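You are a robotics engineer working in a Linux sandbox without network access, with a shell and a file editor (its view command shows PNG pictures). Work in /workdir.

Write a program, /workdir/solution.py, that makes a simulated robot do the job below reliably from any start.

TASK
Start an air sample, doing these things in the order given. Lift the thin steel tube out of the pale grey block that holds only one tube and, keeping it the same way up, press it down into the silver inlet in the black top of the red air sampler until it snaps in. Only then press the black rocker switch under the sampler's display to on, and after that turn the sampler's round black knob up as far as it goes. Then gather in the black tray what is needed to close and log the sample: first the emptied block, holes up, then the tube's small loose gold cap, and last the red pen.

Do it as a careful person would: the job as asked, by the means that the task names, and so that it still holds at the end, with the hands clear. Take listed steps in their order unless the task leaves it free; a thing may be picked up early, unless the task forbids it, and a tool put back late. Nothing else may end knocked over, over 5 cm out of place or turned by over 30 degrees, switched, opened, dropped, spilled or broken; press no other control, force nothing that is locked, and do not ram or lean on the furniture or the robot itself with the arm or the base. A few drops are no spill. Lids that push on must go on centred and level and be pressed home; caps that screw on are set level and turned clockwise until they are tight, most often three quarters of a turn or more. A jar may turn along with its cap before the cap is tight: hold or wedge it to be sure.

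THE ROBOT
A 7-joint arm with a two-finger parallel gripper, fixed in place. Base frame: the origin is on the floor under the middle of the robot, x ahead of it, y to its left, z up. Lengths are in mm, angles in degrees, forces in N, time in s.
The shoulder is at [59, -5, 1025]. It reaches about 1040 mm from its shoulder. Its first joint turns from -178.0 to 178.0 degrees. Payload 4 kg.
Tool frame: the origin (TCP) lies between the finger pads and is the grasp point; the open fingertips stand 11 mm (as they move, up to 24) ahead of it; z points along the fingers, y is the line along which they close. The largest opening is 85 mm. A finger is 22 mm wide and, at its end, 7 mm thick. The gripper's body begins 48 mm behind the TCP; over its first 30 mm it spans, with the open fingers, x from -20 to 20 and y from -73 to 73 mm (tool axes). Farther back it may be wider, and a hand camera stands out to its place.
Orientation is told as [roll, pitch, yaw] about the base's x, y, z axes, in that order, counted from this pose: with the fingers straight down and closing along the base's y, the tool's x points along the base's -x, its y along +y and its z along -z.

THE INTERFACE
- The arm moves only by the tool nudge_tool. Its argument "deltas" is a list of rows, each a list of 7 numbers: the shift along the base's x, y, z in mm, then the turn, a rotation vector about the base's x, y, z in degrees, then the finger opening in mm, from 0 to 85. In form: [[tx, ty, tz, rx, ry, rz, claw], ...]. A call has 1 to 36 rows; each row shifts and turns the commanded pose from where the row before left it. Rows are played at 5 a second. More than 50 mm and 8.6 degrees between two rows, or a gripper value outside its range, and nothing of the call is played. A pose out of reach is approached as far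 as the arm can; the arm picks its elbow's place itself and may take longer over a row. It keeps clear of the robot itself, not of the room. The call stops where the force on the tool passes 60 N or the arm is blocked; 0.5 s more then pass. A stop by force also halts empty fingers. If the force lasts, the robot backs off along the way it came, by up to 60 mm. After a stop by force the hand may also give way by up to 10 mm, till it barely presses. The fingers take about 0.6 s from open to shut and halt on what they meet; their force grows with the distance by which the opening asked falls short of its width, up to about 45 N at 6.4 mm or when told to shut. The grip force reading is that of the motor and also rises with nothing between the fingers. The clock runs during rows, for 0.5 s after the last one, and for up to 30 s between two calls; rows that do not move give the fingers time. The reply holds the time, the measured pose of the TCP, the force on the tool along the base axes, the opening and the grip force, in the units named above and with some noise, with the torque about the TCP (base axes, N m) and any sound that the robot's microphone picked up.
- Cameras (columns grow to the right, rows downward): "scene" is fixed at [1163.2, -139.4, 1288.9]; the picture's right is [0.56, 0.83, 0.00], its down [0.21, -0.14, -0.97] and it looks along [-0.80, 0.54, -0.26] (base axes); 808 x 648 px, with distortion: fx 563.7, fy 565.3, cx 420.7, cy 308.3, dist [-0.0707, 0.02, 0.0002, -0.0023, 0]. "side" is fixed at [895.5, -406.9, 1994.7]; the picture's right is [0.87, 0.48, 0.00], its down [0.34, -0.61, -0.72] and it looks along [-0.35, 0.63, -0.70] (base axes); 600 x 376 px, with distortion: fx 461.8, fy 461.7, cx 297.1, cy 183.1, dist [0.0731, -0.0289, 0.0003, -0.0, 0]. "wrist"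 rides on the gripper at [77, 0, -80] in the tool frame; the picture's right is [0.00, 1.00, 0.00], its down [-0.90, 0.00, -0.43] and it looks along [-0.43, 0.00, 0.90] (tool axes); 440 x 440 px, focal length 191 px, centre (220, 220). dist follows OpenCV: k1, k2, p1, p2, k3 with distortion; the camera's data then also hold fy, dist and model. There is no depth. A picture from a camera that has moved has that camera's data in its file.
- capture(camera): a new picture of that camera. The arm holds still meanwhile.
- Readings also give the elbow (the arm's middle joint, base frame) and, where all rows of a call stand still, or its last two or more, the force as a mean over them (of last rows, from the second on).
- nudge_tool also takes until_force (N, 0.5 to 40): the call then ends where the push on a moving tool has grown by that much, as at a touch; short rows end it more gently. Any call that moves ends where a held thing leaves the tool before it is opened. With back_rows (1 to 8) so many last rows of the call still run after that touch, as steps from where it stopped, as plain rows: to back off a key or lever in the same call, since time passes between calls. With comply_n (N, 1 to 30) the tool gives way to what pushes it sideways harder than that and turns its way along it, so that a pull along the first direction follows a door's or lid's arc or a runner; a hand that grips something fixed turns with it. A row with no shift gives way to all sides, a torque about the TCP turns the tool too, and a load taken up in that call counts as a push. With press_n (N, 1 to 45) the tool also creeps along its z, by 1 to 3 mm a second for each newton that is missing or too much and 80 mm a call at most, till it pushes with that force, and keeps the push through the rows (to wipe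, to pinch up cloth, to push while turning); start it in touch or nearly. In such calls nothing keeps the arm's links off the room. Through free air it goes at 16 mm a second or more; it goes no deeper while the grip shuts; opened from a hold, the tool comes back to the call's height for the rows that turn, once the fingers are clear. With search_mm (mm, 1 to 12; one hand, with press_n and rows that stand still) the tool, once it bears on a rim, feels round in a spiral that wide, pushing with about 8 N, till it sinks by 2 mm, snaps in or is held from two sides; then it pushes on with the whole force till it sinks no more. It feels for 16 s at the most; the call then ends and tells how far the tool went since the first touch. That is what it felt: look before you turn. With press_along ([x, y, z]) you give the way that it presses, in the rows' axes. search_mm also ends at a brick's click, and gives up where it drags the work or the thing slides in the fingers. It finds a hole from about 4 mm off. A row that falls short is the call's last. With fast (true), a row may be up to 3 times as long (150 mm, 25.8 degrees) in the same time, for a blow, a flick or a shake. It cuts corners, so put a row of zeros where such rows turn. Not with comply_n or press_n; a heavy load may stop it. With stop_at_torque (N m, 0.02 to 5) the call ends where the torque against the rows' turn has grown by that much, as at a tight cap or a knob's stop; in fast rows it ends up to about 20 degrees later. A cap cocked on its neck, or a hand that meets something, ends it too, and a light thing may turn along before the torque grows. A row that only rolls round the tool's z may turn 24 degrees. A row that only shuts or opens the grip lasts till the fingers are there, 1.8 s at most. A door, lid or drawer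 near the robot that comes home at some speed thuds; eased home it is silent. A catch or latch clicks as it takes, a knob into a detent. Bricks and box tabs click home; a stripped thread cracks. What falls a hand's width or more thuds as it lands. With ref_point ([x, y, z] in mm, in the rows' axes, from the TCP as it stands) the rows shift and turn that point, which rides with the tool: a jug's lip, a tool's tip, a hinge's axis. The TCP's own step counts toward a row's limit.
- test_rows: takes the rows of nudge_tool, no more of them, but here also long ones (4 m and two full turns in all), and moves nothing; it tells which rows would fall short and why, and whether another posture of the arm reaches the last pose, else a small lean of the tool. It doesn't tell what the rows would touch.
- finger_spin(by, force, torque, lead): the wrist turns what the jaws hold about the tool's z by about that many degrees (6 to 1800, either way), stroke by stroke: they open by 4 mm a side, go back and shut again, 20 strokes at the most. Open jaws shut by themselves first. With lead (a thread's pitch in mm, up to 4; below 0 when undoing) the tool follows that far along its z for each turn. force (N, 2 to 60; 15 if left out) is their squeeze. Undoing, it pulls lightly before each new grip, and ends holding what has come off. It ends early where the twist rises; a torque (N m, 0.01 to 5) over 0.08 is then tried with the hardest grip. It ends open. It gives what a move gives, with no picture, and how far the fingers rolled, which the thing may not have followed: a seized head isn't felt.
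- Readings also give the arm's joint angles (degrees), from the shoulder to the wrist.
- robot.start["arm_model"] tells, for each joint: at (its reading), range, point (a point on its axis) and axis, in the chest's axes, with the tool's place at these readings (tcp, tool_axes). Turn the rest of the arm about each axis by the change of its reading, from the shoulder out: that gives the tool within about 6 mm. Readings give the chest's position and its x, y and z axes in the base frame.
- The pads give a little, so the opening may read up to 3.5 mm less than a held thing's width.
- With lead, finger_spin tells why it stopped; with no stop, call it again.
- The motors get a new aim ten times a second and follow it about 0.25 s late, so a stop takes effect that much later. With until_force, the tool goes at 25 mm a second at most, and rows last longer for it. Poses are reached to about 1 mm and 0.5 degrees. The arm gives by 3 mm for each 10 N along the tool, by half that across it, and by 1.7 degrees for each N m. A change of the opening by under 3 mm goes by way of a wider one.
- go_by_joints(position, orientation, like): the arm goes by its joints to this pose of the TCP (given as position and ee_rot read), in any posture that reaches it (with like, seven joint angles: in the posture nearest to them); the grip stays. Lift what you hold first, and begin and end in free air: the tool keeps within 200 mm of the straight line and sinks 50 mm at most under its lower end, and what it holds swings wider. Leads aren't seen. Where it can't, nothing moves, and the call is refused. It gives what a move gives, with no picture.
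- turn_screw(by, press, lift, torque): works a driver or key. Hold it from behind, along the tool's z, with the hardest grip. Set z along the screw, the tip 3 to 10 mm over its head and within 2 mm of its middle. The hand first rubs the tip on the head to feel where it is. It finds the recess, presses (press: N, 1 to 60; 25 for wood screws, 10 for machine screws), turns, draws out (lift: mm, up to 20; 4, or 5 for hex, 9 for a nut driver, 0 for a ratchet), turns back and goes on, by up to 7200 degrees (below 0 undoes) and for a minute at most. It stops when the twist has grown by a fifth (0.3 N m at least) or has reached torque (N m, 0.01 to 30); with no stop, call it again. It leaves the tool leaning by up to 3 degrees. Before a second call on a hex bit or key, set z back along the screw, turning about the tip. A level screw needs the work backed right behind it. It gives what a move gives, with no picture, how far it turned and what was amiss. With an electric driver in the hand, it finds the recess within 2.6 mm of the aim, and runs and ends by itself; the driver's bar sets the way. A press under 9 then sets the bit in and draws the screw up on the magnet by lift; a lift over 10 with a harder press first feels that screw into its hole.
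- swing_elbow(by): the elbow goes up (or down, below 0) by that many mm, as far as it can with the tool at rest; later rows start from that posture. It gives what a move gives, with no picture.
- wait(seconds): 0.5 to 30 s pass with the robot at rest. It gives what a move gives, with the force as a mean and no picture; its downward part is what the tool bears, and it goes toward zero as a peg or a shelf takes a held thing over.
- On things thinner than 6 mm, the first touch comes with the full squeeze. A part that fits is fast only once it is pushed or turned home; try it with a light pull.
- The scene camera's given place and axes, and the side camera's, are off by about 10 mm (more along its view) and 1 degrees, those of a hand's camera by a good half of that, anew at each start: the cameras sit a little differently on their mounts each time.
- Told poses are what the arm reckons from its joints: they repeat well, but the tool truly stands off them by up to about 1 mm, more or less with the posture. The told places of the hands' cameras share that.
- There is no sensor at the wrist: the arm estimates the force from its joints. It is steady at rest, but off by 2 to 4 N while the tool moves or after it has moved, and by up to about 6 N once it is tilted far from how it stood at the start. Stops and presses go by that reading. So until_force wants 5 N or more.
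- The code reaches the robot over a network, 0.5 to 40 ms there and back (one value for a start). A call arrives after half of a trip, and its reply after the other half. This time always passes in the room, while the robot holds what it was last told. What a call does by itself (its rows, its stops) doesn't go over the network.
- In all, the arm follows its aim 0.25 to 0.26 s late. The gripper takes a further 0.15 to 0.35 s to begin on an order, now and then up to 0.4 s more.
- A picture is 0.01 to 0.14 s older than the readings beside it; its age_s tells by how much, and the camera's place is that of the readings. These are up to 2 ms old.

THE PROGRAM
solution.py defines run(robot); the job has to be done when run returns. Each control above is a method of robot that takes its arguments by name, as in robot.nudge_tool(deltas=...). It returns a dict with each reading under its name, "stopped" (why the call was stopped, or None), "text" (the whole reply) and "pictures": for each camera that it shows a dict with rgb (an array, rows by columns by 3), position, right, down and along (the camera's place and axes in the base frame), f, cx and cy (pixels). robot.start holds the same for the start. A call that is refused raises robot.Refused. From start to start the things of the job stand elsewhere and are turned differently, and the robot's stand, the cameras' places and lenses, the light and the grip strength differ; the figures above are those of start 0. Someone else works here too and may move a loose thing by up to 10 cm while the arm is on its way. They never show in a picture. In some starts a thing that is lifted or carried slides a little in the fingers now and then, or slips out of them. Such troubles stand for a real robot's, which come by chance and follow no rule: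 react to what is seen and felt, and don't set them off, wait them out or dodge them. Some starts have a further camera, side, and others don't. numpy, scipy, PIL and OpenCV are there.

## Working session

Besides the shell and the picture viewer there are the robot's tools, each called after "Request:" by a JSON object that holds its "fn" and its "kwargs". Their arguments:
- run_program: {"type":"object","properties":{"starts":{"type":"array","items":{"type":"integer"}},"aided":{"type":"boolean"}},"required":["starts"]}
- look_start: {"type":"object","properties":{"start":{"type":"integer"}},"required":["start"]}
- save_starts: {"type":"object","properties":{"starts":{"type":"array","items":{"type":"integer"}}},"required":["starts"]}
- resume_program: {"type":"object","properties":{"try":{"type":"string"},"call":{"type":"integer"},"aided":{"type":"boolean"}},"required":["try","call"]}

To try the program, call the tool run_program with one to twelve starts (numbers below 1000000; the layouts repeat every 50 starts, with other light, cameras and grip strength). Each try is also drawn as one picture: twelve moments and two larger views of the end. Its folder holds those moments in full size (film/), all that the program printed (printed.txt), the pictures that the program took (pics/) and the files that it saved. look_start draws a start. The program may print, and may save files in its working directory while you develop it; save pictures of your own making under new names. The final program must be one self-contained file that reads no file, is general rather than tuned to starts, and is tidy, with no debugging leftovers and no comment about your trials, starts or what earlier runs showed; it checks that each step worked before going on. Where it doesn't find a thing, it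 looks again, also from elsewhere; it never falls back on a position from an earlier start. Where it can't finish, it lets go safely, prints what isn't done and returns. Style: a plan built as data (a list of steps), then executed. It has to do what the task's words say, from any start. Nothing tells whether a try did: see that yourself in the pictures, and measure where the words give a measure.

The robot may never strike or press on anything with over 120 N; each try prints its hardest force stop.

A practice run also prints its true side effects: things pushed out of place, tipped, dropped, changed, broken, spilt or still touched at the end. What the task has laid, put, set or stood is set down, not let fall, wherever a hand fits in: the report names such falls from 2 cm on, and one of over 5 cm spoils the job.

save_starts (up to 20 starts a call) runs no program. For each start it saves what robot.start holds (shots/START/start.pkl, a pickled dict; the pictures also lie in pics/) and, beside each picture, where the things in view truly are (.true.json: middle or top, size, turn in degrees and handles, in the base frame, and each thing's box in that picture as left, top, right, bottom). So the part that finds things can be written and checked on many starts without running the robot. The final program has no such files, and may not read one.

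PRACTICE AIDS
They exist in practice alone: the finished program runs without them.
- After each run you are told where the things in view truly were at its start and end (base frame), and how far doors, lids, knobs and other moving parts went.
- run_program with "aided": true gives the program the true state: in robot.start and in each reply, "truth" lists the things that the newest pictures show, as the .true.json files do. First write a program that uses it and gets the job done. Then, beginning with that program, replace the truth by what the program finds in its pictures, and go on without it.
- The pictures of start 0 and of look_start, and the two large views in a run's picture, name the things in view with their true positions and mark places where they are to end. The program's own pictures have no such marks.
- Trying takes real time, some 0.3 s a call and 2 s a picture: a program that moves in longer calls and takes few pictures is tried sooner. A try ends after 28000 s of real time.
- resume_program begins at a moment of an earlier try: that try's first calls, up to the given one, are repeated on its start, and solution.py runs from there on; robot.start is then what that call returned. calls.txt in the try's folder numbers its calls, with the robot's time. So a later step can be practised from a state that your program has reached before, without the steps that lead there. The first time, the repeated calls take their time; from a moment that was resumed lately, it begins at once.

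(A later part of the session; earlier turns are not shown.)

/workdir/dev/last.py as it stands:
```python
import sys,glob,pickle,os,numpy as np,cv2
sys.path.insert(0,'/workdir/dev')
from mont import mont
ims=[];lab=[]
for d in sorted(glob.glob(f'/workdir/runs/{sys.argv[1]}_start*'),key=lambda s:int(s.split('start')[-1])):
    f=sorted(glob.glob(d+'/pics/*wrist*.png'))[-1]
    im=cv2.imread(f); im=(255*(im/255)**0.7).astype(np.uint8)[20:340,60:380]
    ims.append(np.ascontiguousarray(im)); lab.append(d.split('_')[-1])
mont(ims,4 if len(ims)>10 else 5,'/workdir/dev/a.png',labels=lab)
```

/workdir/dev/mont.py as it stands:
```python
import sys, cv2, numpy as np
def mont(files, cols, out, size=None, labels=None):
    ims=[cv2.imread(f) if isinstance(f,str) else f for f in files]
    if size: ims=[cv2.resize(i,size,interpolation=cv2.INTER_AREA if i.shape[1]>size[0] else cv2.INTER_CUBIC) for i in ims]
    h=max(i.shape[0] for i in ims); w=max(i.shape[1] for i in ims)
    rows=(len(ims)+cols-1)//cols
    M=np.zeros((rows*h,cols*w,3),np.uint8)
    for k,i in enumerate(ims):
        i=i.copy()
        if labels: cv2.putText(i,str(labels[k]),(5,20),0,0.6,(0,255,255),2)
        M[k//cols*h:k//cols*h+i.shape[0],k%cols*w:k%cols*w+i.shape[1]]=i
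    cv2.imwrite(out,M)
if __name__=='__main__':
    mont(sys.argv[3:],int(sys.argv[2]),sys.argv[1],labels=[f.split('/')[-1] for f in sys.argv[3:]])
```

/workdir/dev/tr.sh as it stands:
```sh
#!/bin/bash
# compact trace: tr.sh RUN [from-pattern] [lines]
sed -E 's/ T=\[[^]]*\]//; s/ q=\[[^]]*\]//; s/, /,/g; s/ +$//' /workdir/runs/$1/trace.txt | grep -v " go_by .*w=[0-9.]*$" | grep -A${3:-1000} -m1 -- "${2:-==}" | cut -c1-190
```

Request:
{"fn": "run_program", "kwargs": {"starts": [215,216,217,218,219,220,221,222,223,224,225,226]}}

```text
start 215: the program ran to its end; ended at 529 s after 285 calls; force stops 0; side effects: none; picture: runs/048_start215/film.png
truly, at the start (base frame, mm): air sampler middle [429.0, 735.0, 1025.0], turned -134.0 degrees; sampler switch middle [398.0, 835.0, 1026.0], turned to -11.0 degrees (shut -11.0, open 11.0); flow knob middle [334.0, 772.0, 1026.0], turned to -0.0 degrees (shut 0.0, open 180.0); tube block middle [86.0, 734.0, 867.0], turned -163.0 degrees; black tray top [503.0, 241.0, 854.0], turned -125.0 degrees; tube cap middle [226.0, 552.0, 858.0], turned -45.0 degrees; pen middle [392.0, 496.0, 857.0], turned -108.0 degrees; black tray middle [503.0, 241.0, 877.0], turned -125.0 degrees
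truly, at the end (base frame, mm): air sampler middle [432.0, 731.0, 1025.0], turned -134.0 degrees; sampler switch middle [401.0, 830.0, 1027.0], turned to 11.0 degrees (shut -11.0, open 11.0); flow knob middle [336.0, 767.0, 1026.0], turned to 179.9 degrees (shut 0.0, open 180.0); tube block middle [537.0, 294.0, 871.0], turned 145.0 degrees; black tray top [503.0, 241.0, 854.0], turned -125.0 degrees; tube cap middle [448.0, 169.0, 862.0], turned -36.0 degrees; pen middle [495.0, 230.0, 861.0], turned 145.0 degrees
truly, parts that move: sampler switch turns from -11 (shut) to 11 (open) degrees: -11 at the start, -11 to 11 on the way, 11 at the end; flow knob turns from 0 (shut) to 180 (open) degrees: -0 at the start, -0 to 180 on the way, 179.9 at the end; sample drawer slides from 0 (shut) to 360 (open) mm: 0 at the start, 0 to 0 on the way, 0 at the end; record drawer slides from 0 (shut) to 360 (open) mm: 0 at the start, 0 to 0 on the way, 0 at the end; safety drawer slides from 0 (shut) to 360 (open) mm: 0 at the start, 0 to 0 on the way, 0 at the end; lab balance tare button slides from 0 (shut) to 2 (open) mm: -0 at the start, -0 to -0 on the way, -0 at the end; lab balance side door slides from 0 (shut) to 108 (open) mm: 0 at the start, 0 to 0 on the way, 0 at the end
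put the pen in the tray: the pen is not where it was
The job is done.

start 216: the program ran to its end; ended at 324 s after 179 calls; force stops 0; side effects: none; picture: runs/048_start216/film.png
truly, at the start (base frame, mm): air sampler middle [411.0, 675.0, 1025.0], turned -33.0 degrees; sampler switch middle [320.0, 625.0, 1026.0], turned to -11.0 degrees (shut -11.0, open 11.0); flow knob middle [394.0, 574.0, 1026.0], turned to -0.0 degrees (shut 0.0, open 180.0); tube block middle [209.0, 641.0, 867.0], turned -37.0 degrees; black tray top [651.0, 151.0, 854.0], turned 53.0 degrees; tube cap middle [226.0, 481.0, 858.0], turned -45.0 degrees; pen middle [260.0, 338.0, 857.0], turned 71.0 degrees; black tray middle [651.0, 151.0, 877.0], turned 53.0 degrees
truly, at the end (base frame, mm): air sampler middle [411.0, 675.0, 1025.0], turned -33.0 degrees; sampler switch middle [320.0, 625.0, 1027.0], turned to 11.0 degrees (shut -11.0, open 11.0); flow knob middle [394.0, 574.0, 1026.0], turned to 180.0 degrees (shut 0.0, open 180.0); tube block middle [684.0, 196.0, 871.0], turned -37.0 degrees; black tray top [651.0, 151.0, 854.0], turned 53.0 degrees; pen middle [640.0, 136.0, 861.0], turned -37.0 degrees
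truly, parts that move: sampler switch turns from -11 (shut) to 11 (open) degrees: -11 at the start, -11 to 11 on the way, 11 at the end; flow knob turns from 0 (shut) to 180 (open) degrees: -0 at the start, -0 to 180 on the way, 180 at the end; record drawer slides from 0 (shut) to 360 (open) mm: 0 at the start, 0 to 0 on the way, 0 at the end; lab balance tare button slides from 0 (shut) to 2 (open) mm: -0 at the start, -0 to -0 on the way, -0 at the end; safety drawer slides from 0 (shut) to 360 (open) mm: 0 at the start, 0 to 0 on the way, 0 at the end; lab balance side door slides from 0 (shut) to 108 (open) mm: 0 at the start, 0 to 0 on the way, 0 at the end; cloth drawer slides from 0 (shut) to 360 (open) mm: 0 at the start, 0 to 0 on the way, 0 at the end
put the cap in the tray: stopped in row 15: the held thing left the tool; the commanded pose is now the measured one
The job is done.

start 217: the program ran to its end; ended at 304 s after 163 calls; force stops 0; side effects: none; picture: runs/048_start217/film.png
truly, at the start (base frame, mm): air sampler middle [471.0, 600.0, 1025.0], turned -131.0 degrees; sampler switch middle [434.0, 698.0, 1026.0], turned to -11.0 degrees (shut -11.0, open 11.0); flow knob middle [373.0, 631.0, 1026.0], turned to -0.0 degrees (shut 0.0, open 180.0); tube block middle [164.0, 669.0, 867.0], turned -4.0 degrees; black tray top [639.0, 100.0, 854.0], turned -81.0 degrees; tube cap middle [226.0, 481.0, 858.0], turned -45.0 degrees; pen middle [211.0, 368.0, 857.0], turned 117.0 degrees; black tray middle [639.0, 100.0, 877.0], turned -81.0 degrees
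truly, at the end (base frame, mm): air sampler middle [470.0, 600.0, 1025.0], turned -131.0 degrees; sampler switch middle [434.0, 698.0, 1027.0], turned to 11.0 degrees (shut -11.0, open 11.0); flow knob middle [373.0, 631.0, 1026.0], turned to 179.9 degrees (shut 0.0, open 180.0); tube block middle [607.0, 94.0, 871.0], turned -81.0 degrees; black tray top [639.0, 100.0, 854.0], turned -81.0 degrees; pen middle [683.0, 108.0, 860.0], turned 97.0 degrees
truly, parts that move: sampler switch turns from -11 (shut) to 11 (open) degrees: -11 at the start, -11 to 11 on the way, 11 at the end; flow knob turns from 0 (shut) to 180 (open) degrees: -0 at the start, -0 to 180 on the way, 179.9 at the end; lab balance tare button slides from 0 (shut) to 2 (open) mm: -0 at the start, -0 to -0 on the way, -0 at the end; lab balance side door slides from 0 (shut) to 108 (open) mm: 0 at the start, 0 to 0 on the way, 0 at the end
The job is done.

start 218: the program ran to its end; ended at 414 s after 229 calls; force stops 0; side effects: none; picture: runs/048_start218/film.png
truly, at the start (base frame, mm): air sampler middle [357.0, 556.0, 1025.0], turned -140.0 degrees; sampler switch middle [337.0, 658.0, 1026.0], turned to -11.0 degrees (shut -11.0, open 11.0); flow knob middle [266.0, 603.0, 1026.0], turned to -0.0 degrees (shut 0.0, open 180.0); tube block middle [6.0, 559.0, 867.0], turned -58.0 degrees; black tray top [573.0, 40.0, 854.0], turned 106.0 degrees; tube cap middle [226.0, 410.0, 858.0], turned -45.0 degrees; pen middle [319.0, 207.0, 857.0], turned 16.0 degrees; black tray middle [573.0, 40.0, 877.0], turned 106.0 degrees; petri dish middle [587.0, 318.0, 859.0], turned -45.0 degrees
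truly, at the end (base frame, mm): air sampler middle [356.0, 555.0, 1025.0], turned -141.0 degrees; sampler switch middle [336.0, 657.0, 1027.0], turned to 11.0 degrees (shut -11.0, open 11.0); flow knob middle [265.0, 602.0, 1026.0], turned to 180.0 degrees (shut 0.0, open 180.0); tube block middle [542.0, 30.0, 871.0], turned -74.0 degrees; black tray top [573.0, 40.0, 854.0], turned 106.0 degrees; tube cap middle [547.0, 125.0, 862.0], turned -94.0 degrees; pen middle [608.0, 49.0, 861.0], turned -74.0 degrees
truly, parts that move: sampler switch turns from -11 (shut) to 11 (open) degrees: -11 at the start, -11 to 11 on the way, 11 at the end; flow knob turns from 0 (shut) to 180 (open) degrees: -0 at the start, -0 to 180 on the way, 180 at the end; lab balance side door slides from 0 (shut) to 108 (open) mm: 0 at the start, 0 to 0 on the way, 0 at the end
The job is done.

start 219: the program ran to its end; ended at 325 s after 182 calls; force stops 0; side effects: none; picture: runs/048_start219/film.png
truly, at the start (base frame, mm): air sampler middle [339.0, 631.0, 1025.0], turned 62.0 degrees; sampler switch middle [395.0, 544.0, 1026.0], turned to -11.0 degrees (shut -11.0, open 11.0); flow knob middle [440.0, 621.0, 1026.0], turned to -0.0 degrees (shut 0.0, open 180.0); tube block middle [69.0, 566.0, 867.0], turned -109.0 degrees; black tray top [482.0, 120.0, 854.0], turned -65.0 degrees; tube cap middle [191.0, 445.0, 858.0], turned -45.0 degrees; pen middle [346.0, 298.0, 857.0], turned 86.0 degrees; black tray middle [482.0, 120.0, 877.0], turned -65.0 degrees
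truly, at the end (base frame, mm): air sampler middle [339.0, 631.0, 1025.0], turned 62.0 degrees; sampler switch middle [395.0, 544.0, 1027.0], turned to 11.0 degrees (shut -11.0, open 11.0); flow knob middle [441.0, 621.0, 1026.0], turned to 179.7 degrees (shut 0.0, open 180.0); tube block middle [452.0, 105.0, 871.0], turned -65.0 degrees; black tray top [482.0, 120.0, 854.0], turned -65.0 degrees; tube cap middle [441.0, 201.0, 862.0], turned -29.0 degrees; pen middle [515.0, 135.0, 861.0], turned 114.0 degrees
truly, parts that move: sampler switch turns from -11 (shut) to 11 (open) degrees: -11 at the start, -11 to 11 on the way, 11 at the end; flow knob turns from 0 (shut) to 180 (open) degrees: -0 at the start, -0 to 180 on the way, 179.7 at the end; lab balance side door slides from 0 (shut) to 108 (open) mm: 0 at the start, 0 to 0 on the way, 0 at the end; lab balance tare button slides from 0 (shut) to 2 (open) mm: -0 at the start, -0 to -0 on the way, -0 at the end
The job is done.

start 220: the program ran to its end; ended at 330 s after 187 calls; force stops 0; side effects: none; picture: runs/048_start220/film.png
truly, at the start (base frame, mm): air sampler middle [360.0, 638.0, 1025.0], turned 39.0 degrees; sampler switch middle [379.0, 535.0, 1026.0], turned to -11.0 degrees (shut -11.0, open 11.0); flow knob middle [451.0, 590.0, 1026.0], turned to -0.0 degrees (shut 0.0, open 180.0); tube block middle [40.0, 643.0, 867.0], turned 39.0 degrees; black tray top [421.0, 187.0, 854.0], turned -132.0 degrees; tube cap middle [156.0, 481.0, 858.0], turned -45.0 degrees; pen middle [242.0, 402.0, 857.0], turned 30.0 degrees; black tray middle [421.0, 187.0, 877.0], turned -132.0 degrees
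truly, at the end (base frame, mm): air sampler middle [360.0, 638.0, 1025.0], turned 39.0 degrees; sampler switch middle [379.0, 535.0, 1027.0], turned to 11.0 degrees (shut -11.0, open 11.0); flow knob middle [451.0, 590.0, 1026.0], turned to 180.0 degrees (shut 0.0, open 180.0); tube block middle [459.0, 230.0, 871.0], turned -42.0 degrees; black tray top [421.0, 187.0, 854.0], turned -132.0 degrees; tube cap middle [363.0, 120.0, 862.0], turned -96.0 degrees; pen middle [406.0, 171.0, 860.0], turned -42.0 degrees
truly, parts that move: sampler switch turns from -11 (shut) to 11 (open) degrees: -11 at the start, -11 to 11 on the way, 11 at the end; flow knob turns from 0 (shut) to 180 (open) degrees: -0 at the start, -0 to 180 on the way, 180 at the end; lab balance side door slides from 0 (shut) to 108 (open) mm: 0 at the start, 0 to 0 on the way, 0 at the end; lab balance tare button slides from 0 (shut) to 2 (open) mm: -0 at the start, -0 to -0 on the way, -0 at the end
put the block in the tray: the hand met something
The job is done.

start 221: the program ran to its end; ended at 540 s after 270 calls; force stops 0; side effects: none; picture: runs/048_start221/film.png
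truly, at the start (base frame, mm): air sampler middle [381.0, 632.0, 1025.0], turned 101.0 degrees; sampler switch middle [480.0, 601.0, 1026.0], turned to -11.0 degrees (shut -11.0, open 11.0); flow knob middle [465.0, 690.0, 1026.0], turned to -0.0 degrees (shut 0.0, open 180.0); tube block middle [27.0, 689.0, 867.0], turned 17.0 degrees; black tray top [640.0, 136.0, 854.0], turned -141.0 degrees; tube cap middle [226.0, 481.0, 858.0], turned -45.0 degrees; pen middle [334.0, 264.0, 857.0], turned 21.0 degrees; black tray middle [640.0, 136.0, 877.0], turned -141.0 degrees
truly, at the end (base frame, mm): air sampler middle [385.0, 628.0, 1025.0], turned 101.0 degrees; sampler switch middle [484.0, 596.0, 1027.0], turned to 11.0 degrees (shut -11.0, open 11.0); flow knob middle [470.0, 685.0, 1026.0], turned to 180.0 degrees (shut 0.0, open 180.0); tube block middle [685.0, 173.0, 871.0], turned -52.0 degrees; black tray top [640.0, 136.0, 854.0], turned -141.0 degrees; tube cap middle [571.0, 82.0, 862.0], turned -58.0 degrees; pen middle [626.0, 126.0, 861.0], turned -54.0 degrees
truly, parts that move: sampler switch turns from -11 (shut) to 11 (open) degrees: -11 at the start, -11 to 11 on the way, 11 at the end; flow knob turns from 0 (shut) to 180 (open) degrees: -0 at the start, -0 to 180 on the way, 180 at the end; lab balance tare button slides from 0 (shut) to 2 (open) mm: -0 at the start, -0 to -0 on the way, -0 at the end; lab balance side door slides from 0 (shut) to 108 (open) mm: 0 at the start, 0 to 0 on the way, 0 at the end
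The job is done.

start 222: the program ran to its end; ended at 307 s after 163 calls; force stops 0; side effects: none; picture: runs/048_start222/film.png
truly, at the start (base frame, mm): air sampler middle [410.0, 641.0, 1025.0], turned 39.0 degrees; sampler switch middle [428.0, 538.0, 1026.0], turned to -11.0 degrees (shut -11.0, open 11.0); flow knob middle [500.0, 593.0, 1026.0], turned to -0.0 degrees (shut 0.0, open 180.0); tube block middle [113.0, 682.0, 867.0], turned 92.0 degrees; black tray top [614.0, 132.0, 854.0], turned 140.0 degrees; tube cap middle [262.0, 516.0, 858.0], turned -45.0 degrees; pen middle [303.0, 375.0, 857.0], turned -109.0 degrees; black tray middle [614.0, 132.0, 877.0], turned 140.0 degrees
truly, at the end (base frame, mm): air sampler middle [411.0, 640.0, 1025.0], turned 39.0 degrees; sampler switch middle [429.0, 538.0, 1027.0], turned to 11.0 degrees (shut -11.0, open 11.0); flow knob middle [501.0, 592.0, 1026.0], turned to 179.9 degrees (shut 0.0, open 180.0); tube block middle [593.0, 108.0, 871.0], turned 139.0 degrees; black tray top [614.0, 132.0, 854.0], turned 139.0 degrees; tube cap middle [544.0, 190.0, 862.0], turned -63.0 degrees; pen middle [638.0, 161.0, 861.0], turned 139.0 degrees
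truly, parts that move: sampler switch turns from -11 (shut) to 11 (open) degrees: -11 at the start, -11 to 11 on the way, 11 at the end; flow knob turns from 0 (shut) to 180 (open) degrees: -0 at the start, -0 to 179.9 on the way, 179.9 at the end; sample drawer slides from 0 (shut) to 360 (open) mm: 0 at the start, 0 to 0 on the way, 0 at the end; record drawer slides from 0 (shut) to 360 (open) mm: 0 at the start, 0 to 0 on the way, 0 at the end; lab balance tare button slides from 0 (shut) to 2 (open) mm: -0 at the start, -0 to -0 on the way, -0 at the end; safety drawer slides from 0 (shut) to 360 (open) mm: 0 at the start, 0 to 0 on the way, 0 at the end; lab balance side door slides from 0 (shut) to 108 (open) mm: 0 at the start, 0 to 0 on the way, 0 at the end
The job is done.

start 223: the program ran to its end; ended at 542 s after 282 calls; force stops 0; side effects: none; picture: runs/048_start223/film.png
truly, at the start (base frame, mm): air sampler middle [450.0, 676.0, 1025.0], turned 76.0 degrees; sampler switch middle [526.0, 605.0, 1026.0], turned to -11.0 degrees (shut -11.0, open 11.0); flow knob middle [551.0, 691.0, 1026.0], turned to -0.0 degrees (shut 0.0, open 180.0); tube block middle [150.0, 680.0, 867.0], turned -115.0 degrees; black tray top [523.0, 223.0, 854.0], turned 125.0 degrees; tube cap middle [262.0, 516.0, 858.0], turned -45.0 degrees; pen middle [300.0, 417.0, 857.0], turned 178.0 degrees; black tray middle [523.0, 223.0, 877.0], turned 125.0 degrees
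truly, at the end (base frame, mm): air sampler middle [445.0, 672.0, 1025.0], turned 76.0 degrees; sampler switch middle [521.0, 602.0, 1027.0], turned to 11.0 degrees (shut -11.0, open 11.0); flow knob middle [546.0, 688.0, 1026.0], turned to 180.0 degrees (shut 0.0, open 180.0); tube block middle [498.0, 207.0, 871.0], turned -54.0 degrees; black tray top [520.0, 227.0, 854.0], turned 126.0 degrees; tube cap middle [468.0, 300.0, 862.0], turned -86.0 degrees; pen middle [557.0, 246.0, 861.0], turned 126.0 degrees
truly, parts that move: sampler switch turns from -11 (shut) to 11 (open) degrees: -11 at the start, -11 to 11 on the way, 11 at the end; flow knob turns from 0 (shut) to 180 (open) degrees: -0 at the start, -0 to 180 on the way, 180 at the end; lab balance tare button slides from 0 (shut) to 2 (open) mm: -0 at the start, -0 to -0 on the way, -0 at the end; lab balance side door slides from 0 (shut) to 108 (open) mm: 0 at the start, 0 to 0 on the way, 0 at the end
bring the sampler's controls within reach: the fingers halted at 9 mm, not at 16
The job is done.

start 224: the program ran to its end; ended at 322 s after 180 calls; force stops 0; side effects: none; picture: runs/048_start224/film.png
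truly, at the start (base frame, mm): air sampler middle [380.0, 742.0, 1025.0], turned 47.0 degrees; sampler switch middle [414.0, 643.0, 1026.0], turned to -11.0 degrees (shut -11.0, open 11.0); flow knob middle [477.0, 707.0, 1026.0], turned to -0.0 degrees (shut 0.0, open 180.0); tube block middle [211.0, 688.0, 867.0], turned 151.0 degrees; black tray top [635.0, 181.0, 854.0], turned 37.0 degrees; tube cap middle [226.0, 552.0, 858.0], turned -45.0 degrees; pen middle [294.0, 423.0, 857.0], turned -162.0 degrees; black tray middle [635.0, 181.0, 877.0], turned 37.0 degrees
truly, at the end (base frame, mm): air sampler middle [381.0, 741.0, 1025.0], turned 47.0 degrees; sampler switch middle [413.0, 642.0, 1027.0], turned to 11.0 degrees (shut -11.0, open 11.0); flow knob middle [477.0, 706.0, 1026.0], turned to 180.0 degrees (shut 0.0, open 180.0); tube block middle [592.0, 148.0, 871.0], turned 127.0 degrees; black tray top [635.0, 181.0, 854.0], turned 37.0 degrees; tube cap middle [677.0, 214.0, 862.0], turned -49.0 degrees; pen middle [648.0, 191.0, 861.0], turned 127.0 degrees
truly, parts that move: sampler switch turns from -11 (shut) to 11 (open) degrees: -11 at the start, -11 to 11 on the way, 11 at the end; flow knob turns from 0 (shut) to 180 (open) degrees: -0 at the start, -0 to 180 on the way, 180 at the end; record drawer slides from 0 (shut) to 360 (open) mm: 0 at the start, 0 to 0 on the way, 0 at the end; lab balance tare button slides from 0 (shut) to 2 (open) mm: -0 at the start, -0 to -0 on the way, -0 at the end; lab balance side door slides from 0 (shut) to 108 (open) mm: 0 at the start, 0 to 0 on the way, 0 at the end; safety drawer slides from 0 (shut) to 360 (open) mm: 0 at the start, 0 to 0 on the way, 0 at the end
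The job is done.

start 225: the program ran to its end; ended at 643 s after 336 calls; force stops 0; side effects: none; picture: runs/048_start225/film.png
truly, at the start (base frame, mm): air sampler middle [656.0, 150.0, 1025.0], turned 93.0 degrees; sampler switch middle [749.0, 105.0, 1026.0], turned to -11.0 degrees (shut -11.0, open 11.0); flow knob middle [748.0, 195.0, 1026.0], turned to -0.0 degrees (shut 0.0, open 180.0); tube block middle [436.0, 444.0, 867.0], turned 18.0 degrees; black tray top [425.0, -228.0, 854.0], turned -58.0 degrees; tube cap middle [450.0, 180.0, 858.0], turned -90.0 degrees; pen middle [444.0, 58.0, 857.0], turned -119.0 degrees; black tray middle [425.0, -228.0, 877.0], turned -58.0 degrees; petri dish middle [640.0, -140.0, 859.0], turned -90.0 degrees; ink pad middle [820.0, -80.0, 860.0], turned -90.0 degrees; lab balance tare button middle [761.0, -380.0, 913.0], slid to -0.0 (shut 0.0, open 2.0)
truly, at the end (base frame, mm): air sampler middle [655.0, 145.0, 1025.0], turned 92.0 degrees; sampler switch middle [748.0, 98.0, 1027.0], turned to 11.0 degrees (shut -11.0, open 11.0); flow knob middle [748.0, 188.0, 1026.0], turned to 180.0 degrees (shut 0.0, open 180.0); tube block middle [397.0, -244.0, 871.0], turned -58.0 degrees; black tray top [425.0, -228.0, 854.0], turned -58.0 degrees; tube cap middle [475.0, -307.0, 862.0], turned 147.0 degrees; pen middle [458.0, -208.0, 861.0], turned 122.0 degrees; sorbent tube middle [670.0, 145.0, 1246.0], turned 94.0 degrees
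truly, parts that move: sampler switch turns from -11 (shut) to 11 (open) degrees: -11 at the start, -11 to 11 on the way, 11 at the end; flow knob turns from 0 (shut) to 180 (open) degrees: -0 at the start, -0 to 180 on the way, 180 at the end; lab balance tare button slides from 0 (shut) to 2 (open) mm: -0 at the start, -0 to -0 on the way, -0 at the end; record drawer slides from 0 (shut) to 360 (open) mm: 0 at the start, 0 to 0 on the way, 0 at the end; lab balance side door slides from 0 (shut) to 108 (open) mm: 0 at the start, 0 to 0 on the way, 0 at the end; sample drawer slides from 0 (shut) to 360 (open) mm: 0 at the start, 0 to 0 on the way, 0 at the end
put the cap in the tray: stopped in row 7: the held thing left the tool; the commanded pose is now the measured one
put the cap in the tray: the way is no longer open
put the cap in the tray: stopped in row 8: the held thing left the tool; the commanded pose is now the measured one
The job is done.

start 226: the program ran to its end; ended at 379 s after 202 calls; force stops 0; side effects: none; picture: runs/048_start226/film.png
truly, at the start (base frame, mm): air sampler middle [416.0, 557.0, 1025.0], turned -132.0 degrees; sampler switch middle [382.0, 655.0, 1026.0], turned to -11.0 degrees (shut -11.0, open 11.0); flow knob middle [319.0, 590.0, 1026.0], turned to -0.0 degrees (shut 0.0, open 180.0); tube block middle [221.0, 603.0, 867.0], turned 59.0 degrees; black tray top [653.0, 114.0, 854.0], turned -136.0 degrees; tube cap middle [262.0, 445.0, 858.0], turned -45.0 degrees; pen middle [280.0, 311.0, 857.0], turned -106.0 degrees; black tray middle [653.0, 114.0, 877.0], turned -136.0 degrees
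truly, at the end (base frame, mm): air sampler middle [416.0, 557.0, 1025.0], turned -132.0 degrees; sampler switch middle [382.0, 655.0, 1027.0], turned to 11.0 degrees (shut -11.0, open 11.0); flow knob middle [319.0, 591.0, 1026.0], turned to 180.0 degrees (shut 0.0, open 180.0); tube block middle [695.0, 153.0, 871.0], turned -46.0 degrees; black tray top [653.0, 114.0, 854.0], turned -136.0 degrees; tube cap middle [588.0, 52.0, 862.0], turned -117.0 degrees; pen middle [641.0, 105.0, 861.0], turned 133.0 degrees
truly, parts that move: sampler switch turns from -11 (shut) to 11 (open) degrees: -11 at the start, -11 to 11 on the way, 11 at the end; flow knob turns from 0 (shut) to 180 (open) degrees: -0 at the start, -0 to 180 on the way, 180 at the end; record drawer slides from 0 (shut) to 360 (open) mm: 0 at the start, 0 to 0 on the way, 0 at the end; safety drawer slides from 0 (shut) to 360 (open) mm: 0 at the start, 0 to 0 on the way, 0 at the end; lab balance tare button slides from 0 (shut) to 2 (open) mm: -0 at the start, -0 to -0 on the way, -0 at the end; lab balance side door slides from 0 (shut) to 108 (open) mm: 0 at the start, 0 to 0 on the way, 0 at the end; cloth drawer slides from 0 (shut) to 360 (open) mm: 0 at the start, 0 to 0 on the way, 0 at the end
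put the block in the tray: stopped in row 25: the held thing left the tool; the commanded pose is now the measured one
put the cap in the tray: the way is no longer open
The job is done.
```

```bash
cd /workdir; dev/tr.sh 048_start223 "== bring" 34 | cut -c1-130 | grep -v "^  *0\. "; grep -m1 "^   " runs/048_start223/trace.txt | cut -c1-80; python dev/last.py 048
```

```text
== bring the sampler's controls within reach
39 nudge 13 t=63.5 p=[483.6,401.7,1179.1] F=[3.2,0.1,0.0] w=40.5
41 picture 6
55 picture 7
61 nudge 2 t=103.3 p=[443.2,592.0,1296.6] F=[1.6,1.2,-0.9] w=36.5
-- nut_way (np.float64(-38.51607172496142),0,55,array([465.05187142,674.0838669 ,852.        , 75.66021665,
62 nudge 21 t=108.2 p=[462.7,663.6,1224.8] F=[3.0,-0.5,-0.8] w=36.5
63 nudge 12 t=111.5 p=[462.4,663.8,1211.9] F=[2.0,2.2,2.4] w=36.5  stopped in row 12: the force on the tool changed by as much as 
64 nudge 1 t=112.2 p=[461.8,662.7,1212.1] F=[3.1,-1.2,0.7] w=36.5
65 nudge 2 t=113.7 p=[461.9,663.0,1213.1] F=[0.8,-0.8,1.1] w=15.7
66 nudge 36 t=121.4 p=[461.0,679.4,1214.8] F=[7.0,-3.1,-0.7] w=15.7
67 nudge 23 t=126.5 p=[465.2,660.4,1212.8] F=[-1.8,-3.2,0.7] w=15.7
68 nudge 2 t=127.9 p=[466.6,661.8,1212.3] F=[1.6,-1.9,-1.7] w=36.5
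69 nudge 13 t=131.0 p=[407.7,617.1,1294.8] F=[2.2,0.2,-1.5] w=36.5
75 picture 8
84 picture 9
92 nudge 2 t=175.0 p=[401.6,604.3,1307.0] F=[2.4,1.1,0.9] w=36.5
-- nut_way (np.float64(-30.0),300,48,array([465.05187142,674.0838669 ,852.        , 75.66021665,
93 nudge 21 t=179.8 p=[428.9,665.2,1227.2] F=[1.3,-0.2,-1.6] w=36.5
94 nudge 12 t=182.7 p=[429.2,665.5,1213.1] F=[2.0,1.5,1.2] w=36.5
95 nudge 1 t=183.4 p=[429.2,665.5,1213.3] F=[1.1,2.0,-1.2] w=36.5
96 nudge 2 t=184.8 p=[429.2,665.5,1214.6] F=[1.8,1.7,-1.3] w=8.9
97 nudge 2 t=186.1 p=[429.2,665.5,1214.6] F=[1.8,1.3,-1.4] w=35.9
98 nudge 13 t=189.2 p=[401.4,604.0,1305.2] F=[2.2,1.2,-0.2] w=35.9
>>> bring the sampler's controls within reach: the fingers halted at 9 mm,not at 16
100 nudge 7 t=191.3 p=[458.7,402.7,1180.5] F=[1.3,1.4,0.3] w=35.9
102 picture 10
110 picture 11
   tray=[523.4,223.3,852.0,125.4,0.0,0.0] block=[149.8,680.8,852.0,245.1,0.0,0.0] cap=[262.2,516.1,852.0,29.8,0.0,0.0] pen=[321.4,
== press the tube into the inlet
119 picture 12
125 picture 13
133 nudge 2 t=249.8 p=[151.9,614.6,954.2] F=[1.8,0.1,-0.1] w=40.0
   sampler=[465.1, 674.1, 852.0, 75.7, 0.0, 0.0] tray=[523.4, 223.3, 852.0, 125.
```

View /workdir/dev/a.png

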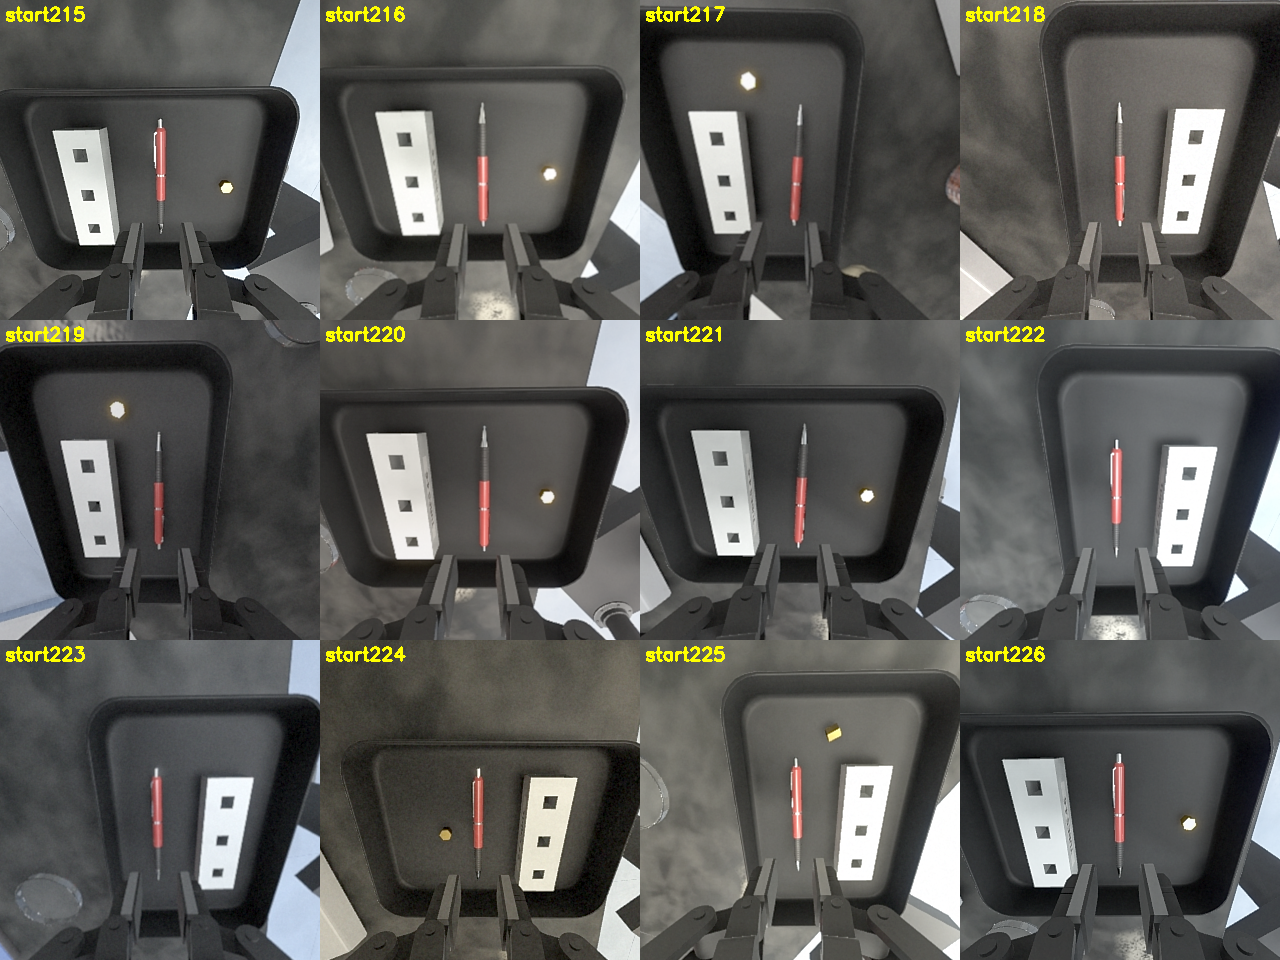

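```bash
cd /workdir; ls; ls parts dev | head -80; wc -l parts/*; diff -r parts dev/parts_v47 && echo same
```

```text
build.sh
dev
parts
pics
runs
shots
solution.py
start0
dev:
a.png
b.png
ba.py
base.py
c.png
crop.py
devtail.py
e1.py
e10.py
e11.py
e12.py
e13.py
e14.py
e15.py
e16.py
e17.py
e18.py
e19.py
e2.py
e20.py
e21.py
e22.py
e23.py
e24.py
e25.py
e26.py
e27.py
e28.py
e3.py
e4.py
e5.py
e6.py
e7.py
e8.py
e9.py
ed.py
f2.png
f3.png
jobof.py
kin.py
last.py
lay.py
lib.py
m0.npy
m1.npy
m7.pkl
mk.sh
mock.py
mont.py
multi.py
parts_v24
parts_v32
parts_v35
parts_v40
parts_v47
r.py
reach.py
s0.pkl
showlog.py
summ.py
t.py
t10.py
t11.py
t12.py
t13.py
t14.py
t15.py
t16.py
t17.py
t18.py
t19.py
t2.py
t20.py
t21.py
t22.py
t23.pkl
t23.py
t24.py
t25.py
   25 parts/00_head.py
  140 parts/10_geo.py
  161 parts/20_cam.py
  261 parts/30_find.py
  140 parts/40_room.py
  195 parts/50_arm.py
  325 parts/60_ways.py
  503 parts/70_job.py
 1750 total
same
```

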